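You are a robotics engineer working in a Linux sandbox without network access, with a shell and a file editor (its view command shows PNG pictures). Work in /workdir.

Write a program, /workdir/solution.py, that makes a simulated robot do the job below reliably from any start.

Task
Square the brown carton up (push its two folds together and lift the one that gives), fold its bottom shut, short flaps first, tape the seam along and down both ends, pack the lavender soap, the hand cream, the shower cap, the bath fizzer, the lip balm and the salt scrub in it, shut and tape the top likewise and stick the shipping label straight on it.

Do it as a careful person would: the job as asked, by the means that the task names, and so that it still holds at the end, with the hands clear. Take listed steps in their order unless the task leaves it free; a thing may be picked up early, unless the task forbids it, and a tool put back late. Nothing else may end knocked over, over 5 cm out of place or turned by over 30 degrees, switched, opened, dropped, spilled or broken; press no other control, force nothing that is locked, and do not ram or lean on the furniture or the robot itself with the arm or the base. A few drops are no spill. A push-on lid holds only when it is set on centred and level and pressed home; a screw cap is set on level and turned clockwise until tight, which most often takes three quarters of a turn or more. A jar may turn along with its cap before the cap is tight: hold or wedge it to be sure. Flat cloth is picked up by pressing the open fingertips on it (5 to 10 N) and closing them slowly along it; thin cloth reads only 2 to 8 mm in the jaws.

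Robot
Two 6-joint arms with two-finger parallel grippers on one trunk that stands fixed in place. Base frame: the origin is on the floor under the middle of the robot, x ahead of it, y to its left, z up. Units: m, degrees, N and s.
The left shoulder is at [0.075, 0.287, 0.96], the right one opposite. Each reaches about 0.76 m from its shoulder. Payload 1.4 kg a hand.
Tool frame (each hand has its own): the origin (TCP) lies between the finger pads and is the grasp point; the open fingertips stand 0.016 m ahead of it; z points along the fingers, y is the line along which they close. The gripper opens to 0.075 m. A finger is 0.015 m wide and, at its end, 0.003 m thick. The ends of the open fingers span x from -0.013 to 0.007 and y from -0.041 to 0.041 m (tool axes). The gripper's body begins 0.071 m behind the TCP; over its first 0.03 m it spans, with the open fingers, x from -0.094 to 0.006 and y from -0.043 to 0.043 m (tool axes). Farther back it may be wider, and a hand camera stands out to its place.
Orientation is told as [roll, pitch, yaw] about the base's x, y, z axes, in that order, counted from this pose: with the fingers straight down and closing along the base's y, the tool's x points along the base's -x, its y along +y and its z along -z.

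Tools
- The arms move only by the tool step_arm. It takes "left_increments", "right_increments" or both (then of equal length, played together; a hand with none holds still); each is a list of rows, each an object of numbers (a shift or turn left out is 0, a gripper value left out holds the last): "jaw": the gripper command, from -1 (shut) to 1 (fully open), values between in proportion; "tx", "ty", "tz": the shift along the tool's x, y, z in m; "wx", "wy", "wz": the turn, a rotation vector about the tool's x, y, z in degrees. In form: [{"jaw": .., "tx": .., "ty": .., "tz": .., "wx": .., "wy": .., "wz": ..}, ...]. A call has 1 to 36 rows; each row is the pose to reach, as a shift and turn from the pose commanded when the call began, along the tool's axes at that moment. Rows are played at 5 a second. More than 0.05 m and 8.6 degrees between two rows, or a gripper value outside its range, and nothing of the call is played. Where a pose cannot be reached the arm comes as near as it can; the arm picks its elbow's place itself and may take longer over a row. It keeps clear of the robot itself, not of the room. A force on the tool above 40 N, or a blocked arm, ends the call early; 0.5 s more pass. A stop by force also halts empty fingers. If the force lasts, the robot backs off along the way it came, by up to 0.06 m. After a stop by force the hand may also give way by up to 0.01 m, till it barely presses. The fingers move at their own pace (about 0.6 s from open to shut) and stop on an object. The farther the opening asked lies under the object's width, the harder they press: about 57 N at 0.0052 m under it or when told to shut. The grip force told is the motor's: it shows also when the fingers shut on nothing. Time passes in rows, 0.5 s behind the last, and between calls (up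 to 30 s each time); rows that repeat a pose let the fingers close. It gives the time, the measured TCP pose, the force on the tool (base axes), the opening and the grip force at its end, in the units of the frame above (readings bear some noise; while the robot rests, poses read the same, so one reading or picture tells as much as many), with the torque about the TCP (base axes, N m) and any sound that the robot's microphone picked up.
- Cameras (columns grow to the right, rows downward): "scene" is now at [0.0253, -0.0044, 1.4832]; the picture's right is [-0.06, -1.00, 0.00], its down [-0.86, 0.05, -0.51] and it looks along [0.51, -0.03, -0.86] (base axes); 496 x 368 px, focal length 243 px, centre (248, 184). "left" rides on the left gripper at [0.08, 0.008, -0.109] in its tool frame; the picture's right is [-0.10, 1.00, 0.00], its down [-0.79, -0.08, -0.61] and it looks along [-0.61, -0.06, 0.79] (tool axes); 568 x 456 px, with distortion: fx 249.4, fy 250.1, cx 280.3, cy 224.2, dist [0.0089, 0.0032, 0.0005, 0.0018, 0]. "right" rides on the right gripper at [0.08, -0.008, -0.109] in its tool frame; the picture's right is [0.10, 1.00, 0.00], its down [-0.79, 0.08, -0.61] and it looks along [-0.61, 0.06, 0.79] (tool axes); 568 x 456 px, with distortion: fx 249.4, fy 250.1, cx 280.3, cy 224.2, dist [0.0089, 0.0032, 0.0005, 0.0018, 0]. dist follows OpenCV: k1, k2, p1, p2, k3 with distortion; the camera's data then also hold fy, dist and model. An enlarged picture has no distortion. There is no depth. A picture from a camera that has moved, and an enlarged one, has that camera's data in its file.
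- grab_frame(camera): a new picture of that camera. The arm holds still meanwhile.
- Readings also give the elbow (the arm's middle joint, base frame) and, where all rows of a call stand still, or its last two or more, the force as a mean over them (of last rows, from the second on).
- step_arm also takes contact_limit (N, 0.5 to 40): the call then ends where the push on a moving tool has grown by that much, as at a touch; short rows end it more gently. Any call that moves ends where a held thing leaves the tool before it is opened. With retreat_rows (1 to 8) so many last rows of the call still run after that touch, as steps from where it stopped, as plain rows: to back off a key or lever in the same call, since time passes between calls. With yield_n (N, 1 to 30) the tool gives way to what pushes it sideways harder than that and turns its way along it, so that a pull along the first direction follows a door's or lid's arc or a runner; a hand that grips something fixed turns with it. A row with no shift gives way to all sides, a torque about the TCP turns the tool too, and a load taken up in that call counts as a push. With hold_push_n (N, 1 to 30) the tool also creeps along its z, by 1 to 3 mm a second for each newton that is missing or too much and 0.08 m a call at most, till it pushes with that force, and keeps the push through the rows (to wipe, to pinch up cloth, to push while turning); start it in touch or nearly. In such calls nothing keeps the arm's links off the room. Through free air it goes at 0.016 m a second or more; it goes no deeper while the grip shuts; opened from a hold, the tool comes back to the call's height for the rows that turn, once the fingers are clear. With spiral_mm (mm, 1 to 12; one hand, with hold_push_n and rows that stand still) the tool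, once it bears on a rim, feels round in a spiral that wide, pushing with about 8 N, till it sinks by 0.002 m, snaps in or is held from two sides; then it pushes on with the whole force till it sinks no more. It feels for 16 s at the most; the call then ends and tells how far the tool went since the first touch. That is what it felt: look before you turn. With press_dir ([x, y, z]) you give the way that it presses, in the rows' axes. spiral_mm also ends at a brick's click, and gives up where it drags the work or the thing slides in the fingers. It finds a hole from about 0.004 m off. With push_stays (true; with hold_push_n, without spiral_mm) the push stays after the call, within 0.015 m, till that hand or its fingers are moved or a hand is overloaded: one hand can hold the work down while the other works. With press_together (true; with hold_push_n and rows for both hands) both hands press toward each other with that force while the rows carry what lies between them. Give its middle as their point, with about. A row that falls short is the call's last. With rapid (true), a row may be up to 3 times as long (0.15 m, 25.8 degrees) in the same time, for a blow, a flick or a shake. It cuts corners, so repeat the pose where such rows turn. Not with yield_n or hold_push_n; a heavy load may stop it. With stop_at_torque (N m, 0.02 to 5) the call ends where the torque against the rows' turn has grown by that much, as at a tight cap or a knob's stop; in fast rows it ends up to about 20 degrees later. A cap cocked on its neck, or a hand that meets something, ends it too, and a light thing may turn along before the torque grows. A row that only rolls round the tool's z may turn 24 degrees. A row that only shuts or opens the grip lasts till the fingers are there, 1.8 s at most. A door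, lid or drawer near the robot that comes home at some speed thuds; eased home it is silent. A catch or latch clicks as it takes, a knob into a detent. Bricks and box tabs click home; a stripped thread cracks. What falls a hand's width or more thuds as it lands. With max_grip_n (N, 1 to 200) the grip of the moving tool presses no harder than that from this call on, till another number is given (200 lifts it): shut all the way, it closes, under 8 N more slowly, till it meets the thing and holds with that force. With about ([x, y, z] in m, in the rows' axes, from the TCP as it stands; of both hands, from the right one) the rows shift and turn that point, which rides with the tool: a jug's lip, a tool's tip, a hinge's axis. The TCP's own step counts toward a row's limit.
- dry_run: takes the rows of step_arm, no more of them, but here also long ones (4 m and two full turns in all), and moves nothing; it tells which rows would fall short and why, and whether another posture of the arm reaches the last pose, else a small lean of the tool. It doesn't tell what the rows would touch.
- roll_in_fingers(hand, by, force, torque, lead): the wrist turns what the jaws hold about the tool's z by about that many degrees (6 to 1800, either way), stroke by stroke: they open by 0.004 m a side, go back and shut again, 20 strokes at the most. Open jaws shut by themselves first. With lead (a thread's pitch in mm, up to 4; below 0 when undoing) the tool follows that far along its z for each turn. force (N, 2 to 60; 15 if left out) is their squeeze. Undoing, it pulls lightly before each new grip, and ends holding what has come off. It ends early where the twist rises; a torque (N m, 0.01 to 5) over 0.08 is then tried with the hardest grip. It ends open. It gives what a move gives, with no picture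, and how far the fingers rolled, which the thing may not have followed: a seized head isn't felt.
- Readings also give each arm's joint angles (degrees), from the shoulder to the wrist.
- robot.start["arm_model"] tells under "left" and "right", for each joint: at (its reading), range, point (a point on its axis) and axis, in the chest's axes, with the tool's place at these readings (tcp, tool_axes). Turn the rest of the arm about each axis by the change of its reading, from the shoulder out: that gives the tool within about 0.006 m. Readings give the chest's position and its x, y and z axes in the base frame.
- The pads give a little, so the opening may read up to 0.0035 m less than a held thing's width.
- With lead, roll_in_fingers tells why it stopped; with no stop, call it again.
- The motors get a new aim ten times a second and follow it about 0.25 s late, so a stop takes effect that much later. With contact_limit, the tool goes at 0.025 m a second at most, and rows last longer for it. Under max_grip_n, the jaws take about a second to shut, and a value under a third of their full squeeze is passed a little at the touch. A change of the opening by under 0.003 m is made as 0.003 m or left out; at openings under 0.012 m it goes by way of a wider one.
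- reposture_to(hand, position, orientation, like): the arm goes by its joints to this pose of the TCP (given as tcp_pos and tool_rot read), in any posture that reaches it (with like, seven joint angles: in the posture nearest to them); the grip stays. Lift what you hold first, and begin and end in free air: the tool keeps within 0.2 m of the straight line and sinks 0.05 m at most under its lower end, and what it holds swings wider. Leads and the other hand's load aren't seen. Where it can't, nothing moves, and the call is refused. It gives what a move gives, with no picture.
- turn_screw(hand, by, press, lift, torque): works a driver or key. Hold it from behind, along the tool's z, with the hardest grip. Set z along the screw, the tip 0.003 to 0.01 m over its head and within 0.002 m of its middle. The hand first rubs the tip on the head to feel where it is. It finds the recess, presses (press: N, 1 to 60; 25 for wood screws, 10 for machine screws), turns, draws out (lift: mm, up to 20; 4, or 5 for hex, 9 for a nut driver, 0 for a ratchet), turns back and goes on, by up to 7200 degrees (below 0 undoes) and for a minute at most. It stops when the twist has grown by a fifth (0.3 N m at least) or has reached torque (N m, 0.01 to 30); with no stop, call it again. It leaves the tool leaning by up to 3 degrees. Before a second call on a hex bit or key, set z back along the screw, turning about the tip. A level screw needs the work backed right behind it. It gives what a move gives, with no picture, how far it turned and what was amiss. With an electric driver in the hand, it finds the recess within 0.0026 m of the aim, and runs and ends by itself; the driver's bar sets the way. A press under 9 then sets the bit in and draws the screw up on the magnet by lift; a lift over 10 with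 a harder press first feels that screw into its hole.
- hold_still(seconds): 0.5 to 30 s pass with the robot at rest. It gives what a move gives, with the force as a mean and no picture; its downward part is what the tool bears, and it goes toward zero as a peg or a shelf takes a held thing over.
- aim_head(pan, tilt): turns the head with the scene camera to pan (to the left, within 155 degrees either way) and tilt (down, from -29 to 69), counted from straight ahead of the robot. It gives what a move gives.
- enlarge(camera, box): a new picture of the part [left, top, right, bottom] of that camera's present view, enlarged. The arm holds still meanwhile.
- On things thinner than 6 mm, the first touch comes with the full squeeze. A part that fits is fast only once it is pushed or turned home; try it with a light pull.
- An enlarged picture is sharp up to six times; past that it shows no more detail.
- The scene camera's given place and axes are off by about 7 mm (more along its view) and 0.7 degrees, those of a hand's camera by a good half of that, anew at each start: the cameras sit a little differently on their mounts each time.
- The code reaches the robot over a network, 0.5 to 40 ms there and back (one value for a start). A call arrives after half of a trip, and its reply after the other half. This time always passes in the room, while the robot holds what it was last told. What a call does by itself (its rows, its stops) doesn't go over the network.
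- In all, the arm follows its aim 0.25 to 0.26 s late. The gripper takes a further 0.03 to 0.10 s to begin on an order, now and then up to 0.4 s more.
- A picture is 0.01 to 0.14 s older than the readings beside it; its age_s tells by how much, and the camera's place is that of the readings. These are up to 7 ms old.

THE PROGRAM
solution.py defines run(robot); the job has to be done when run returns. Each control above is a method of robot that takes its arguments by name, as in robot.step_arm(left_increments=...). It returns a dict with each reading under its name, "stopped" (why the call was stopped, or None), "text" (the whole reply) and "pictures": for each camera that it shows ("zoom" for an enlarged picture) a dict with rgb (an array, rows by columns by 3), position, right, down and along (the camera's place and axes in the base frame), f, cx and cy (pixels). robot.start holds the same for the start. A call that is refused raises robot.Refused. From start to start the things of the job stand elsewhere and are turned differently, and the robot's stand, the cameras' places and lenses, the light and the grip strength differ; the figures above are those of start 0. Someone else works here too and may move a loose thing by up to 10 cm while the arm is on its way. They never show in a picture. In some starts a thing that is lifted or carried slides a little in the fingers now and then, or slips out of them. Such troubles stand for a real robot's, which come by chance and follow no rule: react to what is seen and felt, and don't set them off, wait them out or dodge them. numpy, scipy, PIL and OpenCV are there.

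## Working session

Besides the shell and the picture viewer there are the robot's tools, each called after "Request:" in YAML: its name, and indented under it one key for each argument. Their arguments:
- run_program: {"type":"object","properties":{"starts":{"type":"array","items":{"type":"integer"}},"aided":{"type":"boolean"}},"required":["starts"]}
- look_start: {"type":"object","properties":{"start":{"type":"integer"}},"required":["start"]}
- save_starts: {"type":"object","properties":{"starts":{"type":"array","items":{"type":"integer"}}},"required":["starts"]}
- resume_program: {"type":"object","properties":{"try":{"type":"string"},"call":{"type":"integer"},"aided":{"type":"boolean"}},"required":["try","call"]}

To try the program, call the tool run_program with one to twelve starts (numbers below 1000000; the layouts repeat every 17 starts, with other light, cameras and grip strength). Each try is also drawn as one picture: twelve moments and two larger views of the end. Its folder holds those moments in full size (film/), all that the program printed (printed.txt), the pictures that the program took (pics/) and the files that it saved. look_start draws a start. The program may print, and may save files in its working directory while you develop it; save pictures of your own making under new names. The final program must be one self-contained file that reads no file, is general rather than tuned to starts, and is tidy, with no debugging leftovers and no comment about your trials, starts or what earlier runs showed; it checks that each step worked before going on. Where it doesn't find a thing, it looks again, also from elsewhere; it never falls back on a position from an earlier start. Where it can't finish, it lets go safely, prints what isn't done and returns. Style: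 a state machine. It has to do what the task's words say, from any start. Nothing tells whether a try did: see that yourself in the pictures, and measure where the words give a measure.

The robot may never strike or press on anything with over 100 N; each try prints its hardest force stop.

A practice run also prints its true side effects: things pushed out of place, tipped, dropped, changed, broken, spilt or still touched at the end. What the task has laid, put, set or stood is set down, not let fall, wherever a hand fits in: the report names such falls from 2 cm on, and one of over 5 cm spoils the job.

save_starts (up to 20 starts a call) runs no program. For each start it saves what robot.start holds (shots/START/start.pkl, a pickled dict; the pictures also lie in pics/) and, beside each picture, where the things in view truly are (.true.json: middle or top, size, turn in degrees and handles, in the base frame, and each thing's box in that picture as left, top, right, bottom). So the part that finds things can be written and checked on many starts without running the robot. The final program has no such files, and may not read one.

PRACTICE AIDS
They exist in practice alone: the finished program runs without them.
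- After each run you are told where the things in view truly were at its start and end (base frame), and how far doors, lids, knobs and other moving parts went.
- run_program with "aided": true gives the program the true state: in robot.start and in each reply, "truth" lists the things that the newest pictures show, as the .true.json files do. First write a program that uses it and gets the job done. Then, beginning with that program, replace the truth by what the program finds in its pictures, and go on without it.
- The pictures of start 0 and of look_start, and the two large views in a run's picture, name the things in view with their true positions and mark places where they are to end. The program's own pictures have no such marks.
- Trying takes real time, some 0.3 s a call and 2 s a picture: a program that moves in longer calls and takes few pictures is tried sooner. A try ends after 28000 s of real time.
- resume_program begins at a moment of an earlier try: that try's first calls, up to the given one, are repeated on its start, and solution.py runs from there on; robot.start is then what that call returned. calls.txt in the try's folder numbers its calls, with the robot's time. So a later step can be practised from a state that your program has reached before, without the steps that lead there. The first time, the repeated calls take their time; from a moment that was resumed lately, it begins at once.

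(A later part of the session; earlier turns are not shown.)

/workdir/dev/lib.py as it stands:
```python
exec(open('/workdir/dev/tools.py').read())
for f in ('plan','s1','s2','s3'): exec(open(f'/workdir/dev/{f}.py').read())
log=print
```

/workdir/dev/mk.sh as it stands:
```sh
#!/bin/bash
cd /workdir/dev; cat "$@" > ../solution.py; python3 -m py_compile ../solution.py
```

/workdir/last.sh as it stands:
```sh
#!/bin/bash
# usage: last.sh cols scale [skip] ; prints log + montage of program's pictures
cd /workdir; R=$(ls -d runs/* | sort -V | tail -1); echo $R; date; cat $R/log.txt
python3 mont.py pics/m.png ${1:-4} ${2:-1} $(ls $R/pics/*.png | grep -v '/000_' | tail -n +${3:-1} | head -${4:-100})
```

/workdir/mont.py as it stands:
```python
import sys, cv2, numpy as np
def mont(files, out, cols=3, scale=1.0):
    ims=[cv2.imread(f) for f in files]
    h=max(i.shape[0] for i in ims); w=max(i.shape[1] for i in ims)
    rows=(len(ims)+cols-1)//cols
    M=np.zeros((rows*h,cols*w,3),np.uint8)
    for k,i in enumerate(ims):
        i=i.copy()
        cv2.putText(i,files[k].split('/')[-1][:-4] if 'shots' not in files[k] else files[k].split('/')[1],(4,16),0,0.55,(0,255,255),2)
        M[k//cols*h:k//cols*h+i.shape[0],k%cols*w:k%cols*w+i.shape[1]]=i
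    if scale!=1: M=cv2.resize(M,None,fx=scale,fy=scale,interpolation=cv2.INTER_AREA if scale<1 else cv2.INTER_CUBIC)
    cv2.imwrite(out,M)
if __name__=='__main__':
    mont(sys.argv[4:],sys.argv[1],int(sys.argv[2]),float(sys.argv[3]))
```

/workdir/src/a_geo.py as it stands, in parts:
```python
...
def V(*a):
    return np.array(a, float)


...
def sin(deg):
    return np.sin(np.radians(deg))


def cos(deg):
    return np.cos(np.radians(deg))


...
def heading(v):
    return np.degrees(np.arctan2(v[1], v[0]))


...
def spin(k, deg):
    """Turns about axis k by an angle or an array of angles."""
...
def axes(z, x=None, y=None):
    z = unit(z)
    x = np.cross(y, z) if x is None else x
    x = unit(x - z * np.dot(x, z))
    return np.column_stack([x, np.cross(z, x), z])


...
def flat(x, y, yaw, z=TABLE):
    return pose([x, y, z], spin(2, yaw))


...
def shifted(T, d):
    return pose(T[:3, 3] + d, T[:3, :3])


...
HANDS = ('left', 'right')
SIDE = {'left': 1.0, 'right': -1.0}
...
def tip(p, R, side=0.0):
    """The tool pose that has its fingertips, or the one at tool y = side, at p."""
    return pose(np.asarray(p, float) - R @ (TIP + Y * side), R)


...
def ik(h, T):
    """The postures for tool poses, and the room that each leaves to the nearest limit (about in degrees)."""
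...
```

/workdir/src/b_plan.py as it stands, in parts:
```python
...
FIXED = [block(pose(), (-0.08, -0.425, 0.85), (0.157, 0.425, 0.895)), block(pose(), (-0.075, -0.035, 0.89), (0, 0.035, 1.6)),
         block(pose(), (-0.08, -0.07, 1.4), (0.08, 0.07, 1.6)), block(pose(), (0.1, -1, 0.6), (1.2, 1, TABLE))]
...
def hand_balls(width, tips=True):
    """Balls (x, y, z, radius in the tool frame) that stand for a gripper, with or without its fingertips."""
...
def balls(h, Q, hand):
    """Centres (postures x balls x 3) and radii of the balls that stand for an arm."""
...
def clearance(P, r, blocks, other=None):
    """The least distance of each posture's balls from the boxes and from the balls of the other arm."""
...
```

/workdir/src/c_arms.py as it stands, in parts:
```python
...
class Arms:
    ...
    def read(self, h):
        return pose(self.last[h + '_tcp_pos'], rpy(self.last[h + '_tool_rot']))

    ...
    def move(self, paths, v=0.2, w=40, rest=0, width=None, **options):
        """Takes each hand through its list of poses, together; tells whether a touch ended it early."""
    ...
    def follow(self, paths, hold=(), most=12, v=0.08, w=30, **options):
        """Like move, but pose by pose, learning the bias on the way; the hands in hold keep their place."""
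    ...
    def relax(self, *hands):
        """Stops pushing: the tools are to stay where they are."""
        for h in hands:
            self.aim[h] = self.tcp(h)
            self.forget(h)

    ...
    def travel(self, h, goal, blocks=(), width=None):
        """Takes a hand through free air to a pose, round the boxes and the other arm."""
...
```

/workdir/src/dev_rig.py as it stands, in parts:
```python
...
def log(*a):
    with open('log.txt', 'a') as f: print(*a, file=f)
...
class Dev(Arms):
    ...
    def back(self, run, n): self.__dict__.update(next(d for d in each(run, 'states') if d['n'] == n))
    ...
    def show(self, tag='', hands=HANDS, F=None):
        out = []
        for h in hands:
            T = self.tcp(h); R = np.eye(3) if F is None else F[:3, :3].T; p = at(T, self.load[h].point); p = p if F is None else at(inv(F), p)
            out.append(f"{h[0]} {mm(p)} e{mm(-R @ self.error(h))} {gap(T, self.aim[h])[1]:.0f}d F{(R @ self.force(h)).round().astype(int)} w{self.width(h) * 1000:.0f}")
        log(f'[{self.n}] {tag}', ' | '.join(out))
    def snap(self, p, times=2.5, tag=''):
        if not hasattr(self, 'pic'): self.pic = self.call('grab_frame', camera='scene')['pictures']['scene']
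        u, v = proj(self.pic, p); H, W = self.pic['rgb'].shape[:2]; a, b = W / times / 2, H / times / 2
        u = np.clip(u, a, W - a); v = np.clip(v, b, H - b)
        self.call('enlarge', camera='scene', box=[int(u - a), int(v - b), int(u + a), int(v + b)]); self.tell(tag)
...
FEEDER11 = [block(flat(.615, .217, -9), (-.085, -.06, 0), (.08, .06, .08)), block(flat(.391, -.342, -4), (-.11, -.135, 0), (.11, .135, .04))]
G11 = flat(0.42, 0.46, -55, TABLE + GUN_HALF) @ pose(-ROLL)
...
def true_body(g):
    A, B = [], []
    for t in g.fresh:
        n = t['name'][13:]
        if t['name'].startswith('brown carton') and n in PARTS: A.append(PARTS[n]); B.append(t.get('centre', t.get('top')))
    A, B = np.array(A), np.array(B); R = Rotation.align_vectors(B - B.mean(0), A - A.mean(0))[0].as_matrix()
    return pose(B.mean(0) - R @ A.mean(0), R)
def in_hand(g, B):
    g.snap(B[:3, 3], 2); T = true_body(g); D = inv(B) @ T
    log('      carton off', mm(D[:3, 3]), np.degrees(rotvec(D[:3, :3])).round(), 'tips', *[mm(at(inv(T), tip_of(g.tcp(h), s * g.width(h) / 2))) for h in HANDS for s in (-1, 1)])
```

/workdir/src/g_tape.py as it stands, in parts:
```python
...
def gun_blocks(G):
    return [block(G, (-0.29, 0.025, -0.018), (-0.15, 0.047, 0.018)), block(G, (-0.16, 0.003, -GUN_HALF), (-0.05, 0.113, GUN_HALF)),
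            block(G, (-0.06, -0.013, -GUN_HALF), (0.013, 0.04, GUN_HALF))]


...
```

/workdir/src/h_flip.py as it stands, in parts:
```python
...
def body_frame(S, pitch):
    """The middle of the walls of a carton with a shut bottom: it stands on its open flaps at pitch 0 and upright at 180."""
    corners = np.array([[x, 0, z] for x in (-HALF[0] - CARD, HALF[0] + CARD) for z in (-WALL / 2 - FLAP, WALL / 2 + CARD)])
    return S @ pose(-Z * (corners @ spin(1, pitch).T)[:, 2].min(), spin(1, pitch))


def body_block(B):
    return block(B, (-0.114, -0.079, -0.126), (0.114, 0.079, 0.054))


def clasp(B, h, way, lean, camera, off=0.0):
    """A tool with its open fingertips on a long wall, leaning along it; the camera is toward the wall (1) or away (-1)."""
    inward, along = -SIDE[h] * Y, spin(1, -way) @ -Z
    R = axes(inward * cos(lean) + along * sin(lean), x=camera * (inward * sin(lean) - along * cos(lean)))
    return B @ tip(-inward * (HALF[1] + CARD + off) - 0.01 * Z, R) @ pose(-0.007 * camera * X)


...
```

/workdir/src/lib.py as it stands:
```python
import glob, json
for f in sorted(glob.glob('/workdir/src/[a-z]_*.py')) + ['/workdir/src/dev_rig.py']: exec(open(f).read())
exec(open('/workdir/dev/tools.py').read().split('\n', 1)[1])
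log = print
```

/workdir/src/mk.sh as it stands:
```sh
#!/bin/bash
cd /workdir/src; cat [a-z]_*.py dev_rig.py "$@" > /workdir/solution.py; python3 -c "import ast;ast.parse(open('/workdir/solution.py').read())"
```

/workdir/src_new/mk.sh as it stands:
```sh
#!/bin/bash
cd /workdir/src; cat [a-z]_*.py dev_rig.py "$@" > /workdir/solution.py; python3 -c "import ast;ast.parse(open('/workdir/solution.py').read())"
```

```bash
cd /workdir; ./last.sh 4 0.8 2 | grep -v 'y-*[0-9]*t.* [a-z][BTw]=' | sed 's/ w50//g; s/carton off//' | cut -c1-170
```

```text
runs/056_start11
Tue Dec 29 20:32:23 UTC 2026
carton [411  -2 866] -1.6997363375268655 [ 0.0001 -0.0021  1.    ]
   choose left 54 room 19 clear 20 apart 9000
   choose right 122 room 31 clear 12 apart 9000
[303] 0 l [ -2  81 -12] e[ 0 -1  4] 1d F[  1 -12   0] | r [  0 -80 -15] e[0 2 2] 1d F[ 1 12  1]
[304] 1 l [ -3  81 -15] e[-1 -1  1] 0d F[  0 -12   1] | r [  0 -81 -17] e[ 0  1 -1] 1d F[ 0 12  1]
       [  0   1 -19] [ 0.  0. -1.] tips [20 81 -4] [-27  80  13] [ 27 -81   3] [-24 -82   3]
[306] 2 l [ -2  81 -15] e[ 0 -1  1] 1d F[  0 -13   1] | r [  1 -81 -16] e[1 1 0] 1d F[ 0 12  1]
       [  0   1 -39] [ 0.  0. -1.] tips [20 81 15] [-27  80  32] [ 27 -81  23] [-23 -82  23]
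the carton has slipped from between the hands
carton [411  -1 866] -2.0581885500525323 [-0.0021 -0.001   1.    ]
   choose left 276 room 15 clear 20 apart 9000
   choose right 246 room 18 clear 12 apart 9000
[314] 0 l [  6  79 -12] e[ 0 -1  0] 0d F[  2 -12  -1] | r [  3 -78 -12] e[-2  3  2] 1d F[ 1 12  2]
[315] 1 l [  6  79 -12] e[ 0 -1  0] 0d F[  1 -12  -1] | r [  3 -78 -12] e[-2  3  2] 1d F[ 0 11  0]
       [2 1 1] [-0.  0. -0.] tips [13 79 10] [ -4  78 -37] [ 17 -78   6] [-15 -79 -33]
[317] 2 l [  8  79 -15] e[ 2 -1 -2] 1d F[  0 -11   0] | r [  3 -79 -14] e[-2  2  1] 1d F[ 1 10  4]
       [2 0 0] [-0. -0. -1.] tips [14 79  9] [ -4  79 -38] [ 18 -79   5] [-14 -79 -33]
[319] 3 l [  7  80 -16] e[ 0 -1 -4] 0d F[ -2 -10   2] | r [  4 -80 -12] e[-1  2  2] 1d F[ 0 10  2]
       [-1  0  1] [-1.  0. -1.] tips [15 80  8] [ -2  80 -39] [ 23 -80   6] [ -8 -80 -33]
[321] 4 l [  7  80 -16] e[ 1 -1 -3] 0d F[ -4 -11   2] | r [  8 -80 -11] e[3 1 3] 1d F[ 1 10  1]
       [-2  1  2] [-0.  0. -2.] tips [15 80  6] [ -2  79 -41] [ 28 -80   6] [ -4 -81 -33]
[323] 5 l [  6  80 -15] e[ 0 -1 -2] 0d F[ 0 -9  1] | r [  6 -80 -11] e[2 1 3] 1d F[ 2 10  1]
       [ 10   1 -48] [  0. -40.  -1.] tips [39 80 41] [-5 79 16] [ 47 -80  34] [ -2 -81  25]
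the carton has slipped from between the hands
carton [383   2 866] -1.7952929789812058 [ 0.0034 -0.0009  1.    ]
   choose left 251 room 15 clear 20 apart 9000
   choose right 246 room 16 clear 12 apart 9000
[331] 0 l [  6  80 -13] e[0 0 1] 0d F[ -1 -14  -2] | r [  2 -78 -12] e[-3  3  2] 1d F[ 3 15  0]
[332] 1 l [  6  80 -13] e[0 0 1] 0d F[ -2 -13  -2] | r [  3 -78 -12] e[-2  3  2] 1d F[ 3 14 -3]
       [1 1 1] [-0.  0. -0.] tips [17 79  8] [ -8  79 -35] [ 18 -79   6] [-14 -79 -32]
[334] 2 l [  7  80 -15] e[ 1  0 -2] 0d F[ -2 -12   3] | r [  5 -79 -14] e[0 3 0] 0d F[ 0 11  3]
       [1 1 0] [ 0.  0. -0.] tips [18 79  6] [ -7  79 -37] [ 20 -79   6] [-12 -80 -32]
[336] 3 l [  6  80 -16] e[ 1  0 -3] 0d F[ -1 -10   2] | r [  5 -80 -12] e[0 1 2] 1d F[0 9 3]
       [-1  0  1] [ 0.  0. -1.] tips [19 80  4] [ -6  80 -39] [ 24 -80   7] [ -8 -81 -32]
[338] 4 l [  6  80 -16] e[ 1 -1 -3] 0d F[ -1 -10   3] | r [  6 -80 -12] e[1 1 2] 1d F[ 1 10  3]
       [-3  1  3] [-0.  0. -1.] tips [20 80  3] [ -4  80 -41] [ 27 -80   5] [ -4 -81 -35]
[340] 5 l [  3  80 -14] e[-3 -1 -1] 1d F[ -1 -10   2] | r [  5 -80 -12] e[1 1 2] 1d F[ 3 11  2]
       [-47   1 -95] [  0. -41.  -2.] tips [111  82  38] [65 81 21] [121 -77  34] [ 72 -79  25]
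the carton has slipped from between the hands
carton [294   4 866] -2.071465647585731 [0.0018 0.0002 1.    ]
   choose left 201 room 13 clear 19 apart 9000
   choose right 205 room 8 clear 8 apart 9000
[348] 0 l [  3  80 -14] e[-2 -1  1] 0d F[  0 -11  -1] | r [  4 -80 -12] e[0 2 3] 1d F[ 1 11  3]
[349] 1 l [  3  80 -14] e[-2 -1  1] 0d F[  1 -12  -1] | r [  3 -80 -12] e[0 2 3] 1d F[-1 12  3]
       [-1  0  1] [-0.  0. -1.] tips [21 80  1] [-17  80 -31] [-13 -81 -30] [ 25 -80   3]
[351] 2 l [  3  80 -15] e[-1 -1  0] 1d F[ 1 -8  3] | r [  6 -82 -14] e[2 0 0] 1d F[0 7 3]
       [-1 -1  0] [ 1. -0. -0.] tips [22 80 -1] [-16  80 -33] [-13 -82 -29] [ 26 -81   3]
[353] 3 l [  1  80 -16] e[-3  0 -1] 1d F[-1 -7  3] | r [  4 -81 -15] e[0 1 0] 0d F[-1  8  2]
       [-3 -1  0] [ 2. -0.  1.] tips [23 81 -3] [-15  80 -35] [-13 -81 -28] [ 26 -80   4]
[355] 4 l [  0  80 -13] e[-4 -1  2] 1d F[-1 -9  2] | r [  4 -81 -15] e[0 1 0] 1d F[-2  9  1]
       [-11   0 -52] [  0. -30.  -1.] tips [51 81 32] [ 2 80 23] [  9 -81  20] [ 58 -80  29]
the carton has slipped from between the hands
MARK up 357
```

```bash
cd /workdir/src; cat > x1.py <<'E'
def trial(g):
    g.back('054_start11',296); blocks=FEEDER11+gun_blocks(G11)
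    def where():
        g.snap(V(.4,0,.86),2); T=true_body(g); return flat(*T[:2,3],heading(T[:3,1])-90,0.8655), T[2,3]
    B,_=where()
    for L,R,w in [((0,12,-1),(0,12,-1),.05),((0,12,1),(0,12,1),.05),((0,22,-1),(0,22,-1),.05),((0,32,-1),(0,32,-1),.05),((0,45,1),(0,45,1),.05),((0,60,1),(0,60,1),.05),((0,75,1),(35,75,1),.05),((0,88,1),(40,88,1),.05),((0,30,1),(0,30,1),0),((0,30,-1),(0,30,-1),0)]:
        K=dict(left=L,right=R); P={h:clasp(B,h,*K[h]) for h in HANDS}; n=B[:3,1]
        log(L,R,w,[int(ik(h,P[h])[1]) for h in HANDS])
        try:
            for h in HANDS: g.travel(h,shifted(P[h],n*SIDE[h]*.03),blocks+[body_block(B)],width=w)
            g.follow({h:shifted(P[h],n*SIDE[h]*.006) for h in HANDS},v=.05)
            for h in HANDS: g.push[h]=-SIDE[h]*12*n
            g.move(P,v=.025); g.show('in',F=B)
            g.move({h:shifted(P[h],Z*.02) for h in HANDS},v=.04,rest=3); g.show('up',F=B); in_hand(g,shifted(B,Z*.02))
            g.move(P,v=.04); g.relax(*HANDS); g.move({h:shifted(g.aim[h],n*SIDE[h]*.03) for h in HANDS},v=.05); B,_=where()
        except Trouble as e: log(e)
E
./mk.sh x1.py
```

```text
(no output)
```

Request:
resume_program:
  try: "054_start11"
  call: 296
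  aided: true

```text
start 11: the program ran to its end; ended at 523 s after 84 calls; force stops 0; side effects: none; picture: runs/057_start11/film.png
truly, at the start (base frame, m): lavender soap middle [0.336, -0.424, 0.758], turned -1.0 degrees; brown carton inside top [0.382, 0.14, 0.818], turned -79.0 degrees; hand cream middle [0.356, -0.34, 0.759], turned -7.0 degrees; shower cap middle [0.342, -0.254, 0.757], turned -1.0 degrees; bath fizzer middle [0.457, -0.262, 0.762], turned -7.0 degrees; lip balm middle [0.459, -0.347, 0.754], turned -4.0 degrees; salt scrub middle [0.441, -0.428, 0.762], turned -4.0 degrees; shipping label middle [0.589, 0.221, 0.815], turned -99.0 degrees; brown carton front bottom flap middle [0.339, 0.132, 0.742], turned to 0.0 degrees (shut 90.0, open 0.0); brown carton back bottom flap middle [0.367, -0.015, 0.751], turned to 0.0 degrees (shut 90.0, open 0.0); brown carton left bottom flap middle [0.336, 0.167, 0.748], turned to 0.0 degrees (shut 90.0, open 0.0); brown carton right bottom flap middle [0.377, -0.049, 0.744], turned to -0.0 degrees (shut 90.0, open 0.0); gift tray middle [0.391, -0.342, 0.745], turned -4.0 degrees; brown carton back wall middle [0.454, 0.001, 0.751], turned to 178.0 degrees (shut 90.0, open 0.0); brown carton left wall middle [0.419, 0.183, 0.748], turned to 2.0 degrees (shut 90.0, open 0.0); brown carton right wall middle [0.461, -0.034, 0.744], turned to 2.0 degrees (shut 90.0, open 0.0)
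truly, at the end (base frame, m): brown carton middle [0.423, 0.091, 0.866], turned 174.0 degrees; lavender soap middle [0.336, -0.424, 0.758], turned -1.0 degrees; brown carton inside top [0.416, 0.015, 0.911], turned 174.0 degrees; hand cream middle [0.356, -0.34, 0.759], turned -7.0 degrees; shower cap middle [0.342, -0.254, 0.757], turned -1.0 degrees; bath fizzer middle [0.457, -0.262, 0.762], turned -7.0 degrees; lip balm middle [0.459, -0.347, 0.754], turned -4.0 degrees; salt scrub middle [0.441, -0.428, 0.762], turned -4.0 degrees; shipping label middle [0.589, 0.221, 0.815], turned -99.0 degrees; brown carton back wall middle [0.403, -0.061, 0.866], turned to 92.2 degrees (shut 90.0, open 0.0); brown carton back bottom flap middle [0.406, -0.023, 0.917], turned to 90.2 degrees (shut 90.0, open 0.0); brown carton back top flap middle [0.403, -0.061, 0.778], turned to 0.5 degrees (shut 90.0, open 0.0); brown carton front top flap middle [0.423, 0.09, 0.778], turned to 0.9 degrees (shut 90.0, open 0.0); brown carton front bottom flap middle [0.419, 0.053, 0.917], turned to 90.2 degrees (shut 90.0, open 0.0); brown carton left bottom flap middle [0.486, 0.009, 0.913], turned to 89.9 degrees (shut 90.0, open 0.0); brown carton right bottom flap middle [0.339, 0.021, 0.913], turned to 89.9 degrees (shut 90.0, open 0.0)
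truly, parts that move: brown carton front bottom flap turns from 90 (shut) to 0 (open) degrees: 0 at the start, 0 to 90.3 on the way, 90.2 at the end; brown carton back bottom flap turns from 90 (shut) to 0 (open) degrees: 0 at the start, 0 to 90.3 on the way, 90.2 at the end; brown carton left bottom flap turns from 90 (shut) to 0 (open) degrees: 0 at the start, 0 to 90 on the way, 89.9 at the end; brown carton right bottom flap turns from 90 (shut) to 0 (open) degrees: -0 at the start, -0 to 89.9 on the way, 89.9 at the end; brown carton back wall turns from 90 (shut) to 0 (open) degrees: 178 at the start, 92.2 to 178 on the way, 92.2 at the end; brown carton left wall turns from 90 (shut) to 0 (open) degrees: 2 at the start, 2 to 87.8 on the way, 87.8 at the end; brown carton right wall turns from 90 (shut) to 0 (open) degrees: 2 at the start, 2 to 87.8 on the way, 87.8 at the end; brown carton front top flap turns from 90 (shut) to 0 (open) degrees: 1 at the start, 0.9 to 1 on the way, 0.9 at the end
```

```bash
cd /workdir; ./last.sh 4 0.8 2 | grep -v 'y-*[0-9]*t.* [a-z][BTw]=' | sed 's/ w50//g; s/carton off//' | cut -c1-170
```

```text
runs/057_start11
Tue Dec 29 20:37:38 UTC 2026
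(0, 12, -1) (0, 12, -1) 0.05 [11, 13]
[302] in l [ -2  78 -14] e[-2 -2  3] 1d F[-2 -7  1] | r [ -1 -79 -14] e[-1  1  3] 1d F[-1  8  2]
[303] up l [-2 79  4] e[-2 -1  1] 1d F[-2 -8  1] | r [ -1 -78   3] e[-1  2  0] 1d F[0 7 2]
       [ 1 -1 -1] [ 0. -0. -1.] tips [-29  79 -15] [ 21  80 -15] [ 25 -77 -15] [-25 -79 -15]
(0, 12, 1) (0, 12, 1) 0.05 [10, -6]
   call 311 | right hand out of reach, approached as far as the arm can: row 1 (row 1: joint 6 at its end (1 is at the shoulder); short by 0.006 m and 1.0 degrees)
[311] in l [ -2  84 -16] e[-2  4  1] 1d F[-1 -1  2] | r [  2 -89 -15] e[0 0 0] 0d F[ 1  1 -1]
   call 312 | right hand out of reach, approached as far as the arm can: row 2 (row 2: joint 6 at its end (1 is at the shoulder); short by 0.007 m and 1.0 degrees)
[312] up l [-2 83 -5] e[-2  4 -8] 1d F[-1 -1  1] | r [  0 -86 -11] e[0 0 0] 0d F[-2 -1  2]
       [  0   0 -19] [0. 0. 0.] tips [24 83 -5] [-26  83  -5] [-25 -87 -11] [ 25 -86 -11]
   call 314 | right hand out of reach, approached as far as the arm can: row 2 (row 2: joint 6 at its end (1 is at the shoulder); short by 0.004 m and 1.0 degrees)
(0, 22, -1) (0, 22, -1) 0.05 [21, 23]
[320] in l [ -2  81 -13] e[-2  0  3] 1d F[ -3 -10   1] | r [  0 -79 -16] e[0 2 1] 0d F[ 0 10  1]
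[321] up l [-2 81  6] e[-2  0  3] 1d F[ -1 -10   2] | r [  0 -79   2] e[ 0  2 -2] 1d F[ 0 10  1]
       [  0   1 -19] [ 0.  0. -1.] tips [-29  80   5] [21 81  6] [ 27 -79   1] [-24 -80   1]
(0, 32, -1) (0, 32, -1) 0.05 [31, 34]
[329] in l [ -1  83 -13] e[-1  1  3] 1d F[  0 -11   0] | r [  0 -80 -15] e[0 2 1] 0d F[ 2 10  0]
[330] up l [-1 84  5] e[-1  2  1] 1d F[  0 -11   2] | r [  1 -80   3] e[ 1  2 -2] 0d F[ 0 10  1]
       [  0   2 -19] [-0.  0. -1.] tips [-27  82   4] [23 83  4] [ 27 -82   2] [-23 -82   2]
(0, 45, 1) (0, 45, 1) 0.05 [22, 8]
[338] in l [ -2  83 -10] e[-2  0  5] 2d F[  1 -10   1] | r [ -1 -80 -13] e[-1  3  2] 1d F[-2 11  0]
[339] up l [-2 84  6] e[-2  0  1] 2d F[  0 -11   1] | r [  0 -81   5] e[0 3 0] 1d F[ 0 11  2]
       [  0   2 -19] [-0.  0. -1.] tips [22 82  6] [-28  81   6] [-24 -83   4] [ 26 -82   5]
(0, 60, 1) (0, 60, 1) 0.05 [19, 4]
[347] in l [ -1  85 -12] e[-1  1  2] 1d F[  0 -11   0] | r [  1 -83 -12] e[1 1 1] 0d F[ 1 10  0]
[348] up l [-2 86  7] e[-2  1  0] 1d F[ -1 -10   2] | r [  2 -83   5] e[ 2  1 -2] 0d F[ 0 11  1]
       [  0   2 -19] [-0.  0. -1.] tips [22 84  6] [-28  84   6] [-21 -85   4] [ 29 -84   4]
(0, 75, 1) (35, 75, 1) 0.05 [15, -1]
   call 355 | right hand out of reach, approached as far as the arm can: row 3 (row 3: joint 6 at its end (1 is at the shoulder); short by 0.009 m and 0.0 degrees)
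   call 356 | right hand out of reach, approached as far as the arm can: row 6 (row 6: joint 6 at its end (1 is at the shoulder); short by 0.007 m and 1.0 degrees)
[356] in l [-2 86 -7] e[-2  1  4] 2d F[ 3 -3  0] | r [  3 -84  -4] e[0 0 0] 0d F[ 1  3 -1]
   call 357 | right hand out of reach, approached as far as the arm can: row 2 (row 2: joint 6 at its end (1 is at the shoulder); short by 0.005 m and 1.0 degrees)
[357] up l [-2 86  2] e[-2  1 -7] 2d F[ 1 -2  1] | r [  3 -85  -1] e[0 0 0] 0d F[0 2 2]
       [  0  -1 -19] [ 0.  0. -0.] tips [22 87  1] [-28  87   1] [-17 -84 -16] [ 24 -83  13]
   call 359 | right hand out of reach, approached as far as the arm can: row 2 (row 2: joint 6 at its end (1 is at the shoulder); short by 0.005 m and 1.0 degrees)
(0, 88, 1) (40, 88, 1) 0.05 [10, -9]
a pose is out of reach of the right arm
(0, 30, 1) (0, 30, 1) 0 [28, 1]
[366] in l [-5 93 -9] e[-5 11  7] 2d F[-2 -1  1] w0 | r [ -2 -77 -11] e[-2  5  5] 2d F[1 0 1] w0
[367] up l [-4 91 10] e[-4  9  6] 2d F[0 0 1] w0 | r [ -1 -76  10] e[-1  6  6] 3d F[ 0 -1  2] w0
       [  0   6 -19] [-0.  0.  0.] tips [-4 86  9] [-4 86  9] [ -2 -82   9] [ -2 -82   9]
(0, 30, -1) (0, 30, -1) 0 [28, 34]
[375] in l [ -5  90 -11] e[-5  8  5] 1d F[ 0 -7  1] w0 | r [  0 -74  -8] e[0 8 8] 3d F[2 8 0] w0
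[376] up l [-4 90  6] e[-4  8  2] 1d F[ 0 -7  1] w0 | r [  0 -75  10] e[0 7 6] 3d F[0 7 2] w0
       [  1   6 -19] [0. 0. 0.] tips [-5 83  6] [-5 83  6] [ -1 -81   9] [ -1 -81   9]
```

```bash
cd /workdir
cat > dev/k11.py <<'E'
exec(open('/workdir/src/lib.py').read())
def tool(B,beta,a,z0):
    n=-Y; d=spin(1,-beta)@-Z
    return B@tip([0,0.0785,z0],axes(n*cos(a)+d*sin(a),x=-(n*sin(a)-d*cos(a))))
hand=hand_balls(0.045,False)
def scan(x,y,yaws,sense,xs=None):
    ps=np.linspace(0,180*sense,13); ss=np.linspace(0,1,13)
    way=[body_frame(flat(x if xs is None else np.interp(s,[0,.25,.75,1],xs),y,np.interp(s,[0,.25,.75,1],yaws)),p) for p,s in zip(ps,ss)]
    way=[shifted(B,Z*.015*(0<i<12)) for i,B in enumerate(way)]
    res=[]
    for beta in range(0,360,10):
        A=(-13,-6,0,6,13); T=np.array([[tool(B,beta,a,-.012) for a in A] for B in way]); Q,room=ik('left',T)
        cl=np.array([clearance(*balls('left',Q[i],hand),FIXED+[body_block(B)]) for i,B in enumerate(way)])
        sc=np.minimum(room,cl*1000+np.where(cl>.008,99,0)); b=sc.max(1); res.append((int(b.min()),beta,int(b.argmin())))
    return max(res)
for sense in (1,-1):
  for x,y in ((.39,.02),(.42,-.02),(.42,.04),(.45,0)):
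    print(sense,x,y,*[(ym,scan(x,y,(ym,)*4,sense)) for ym in (0,8,16,24,33)])
E
python3 dev/k11.py
```

```text
1 0.39 0.02 (0, (-7, 70, 0)) (8, (-11, 60, 0)) (16, (-19, 50, 10)) (24, (-26, 30, 9)) (33, (-35, 140, 4))
1 0.42 -0.02 (0, (-2, 110, 0)) (8, (-8, 110, 2)) (16, (-14, 110, 2)) (24, (-17, 120, 2)) (33, (-22, 130, 0))
1 0.42 0.04 (0, (-14, 190, 6)) (8, (-8, 280, 9)) (16, (-14, 120, 0)) (24, (-20, 40, 10)) (33, (-29, 120, 2))
1 0.45 0 (0, (-1, 150, 12)) (8, (-3, 110, 0)) (16, (-10, 120, 0)) (24, (-14, 110, 2)) (33, (-18, 120, 2))
-1 0.39 0.02 (0, (0, 230, 3)) (8, (0, 220, 12)) (16, (-11, 210, 0)) (24, (-21, 210, 12)) (33, (-34, 200, 12))
-1 0.42 -0.02 (0, (6, 230, 4)) (8, (-2, 220, 0)) (16, (-8, 220, 12)) (24, (-16, 220, 12)) (33, (-22, 220, 0))
-1 0.42 0.04 (0, (-15, 230, 4)) (8, (3, 220, 12)) (16, (-6, 220, 12)) (24, (-15, 210, 0)) (33, (-23, 210, 12))
-1 0.45 0 (0, (3, 240, 4)) (8, (2, 230, 12)) (16, (-6, 220, 0)) (24, (-11, 220, 0)) (33, (-16, 220, 12))
```

```bash
cd /workdir; ls; wc -l src/*.py
```

```text
__pycache__
dev
last.sh
mont.py
pics
runs
shots
solution.py
src
start0
  187 src/a_geo.py
  129 src/b_plan.py
  166 src/c_arms.py
   25 src/d_carton.py
   91 src/dev_rig.py
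  135 src/f_flaps.py
  117 src/g_tape.py
   58 src/h_flip.py
    4 src/lib.py
   16 src/x1.py
   15 src/x2.py
  943 total
```

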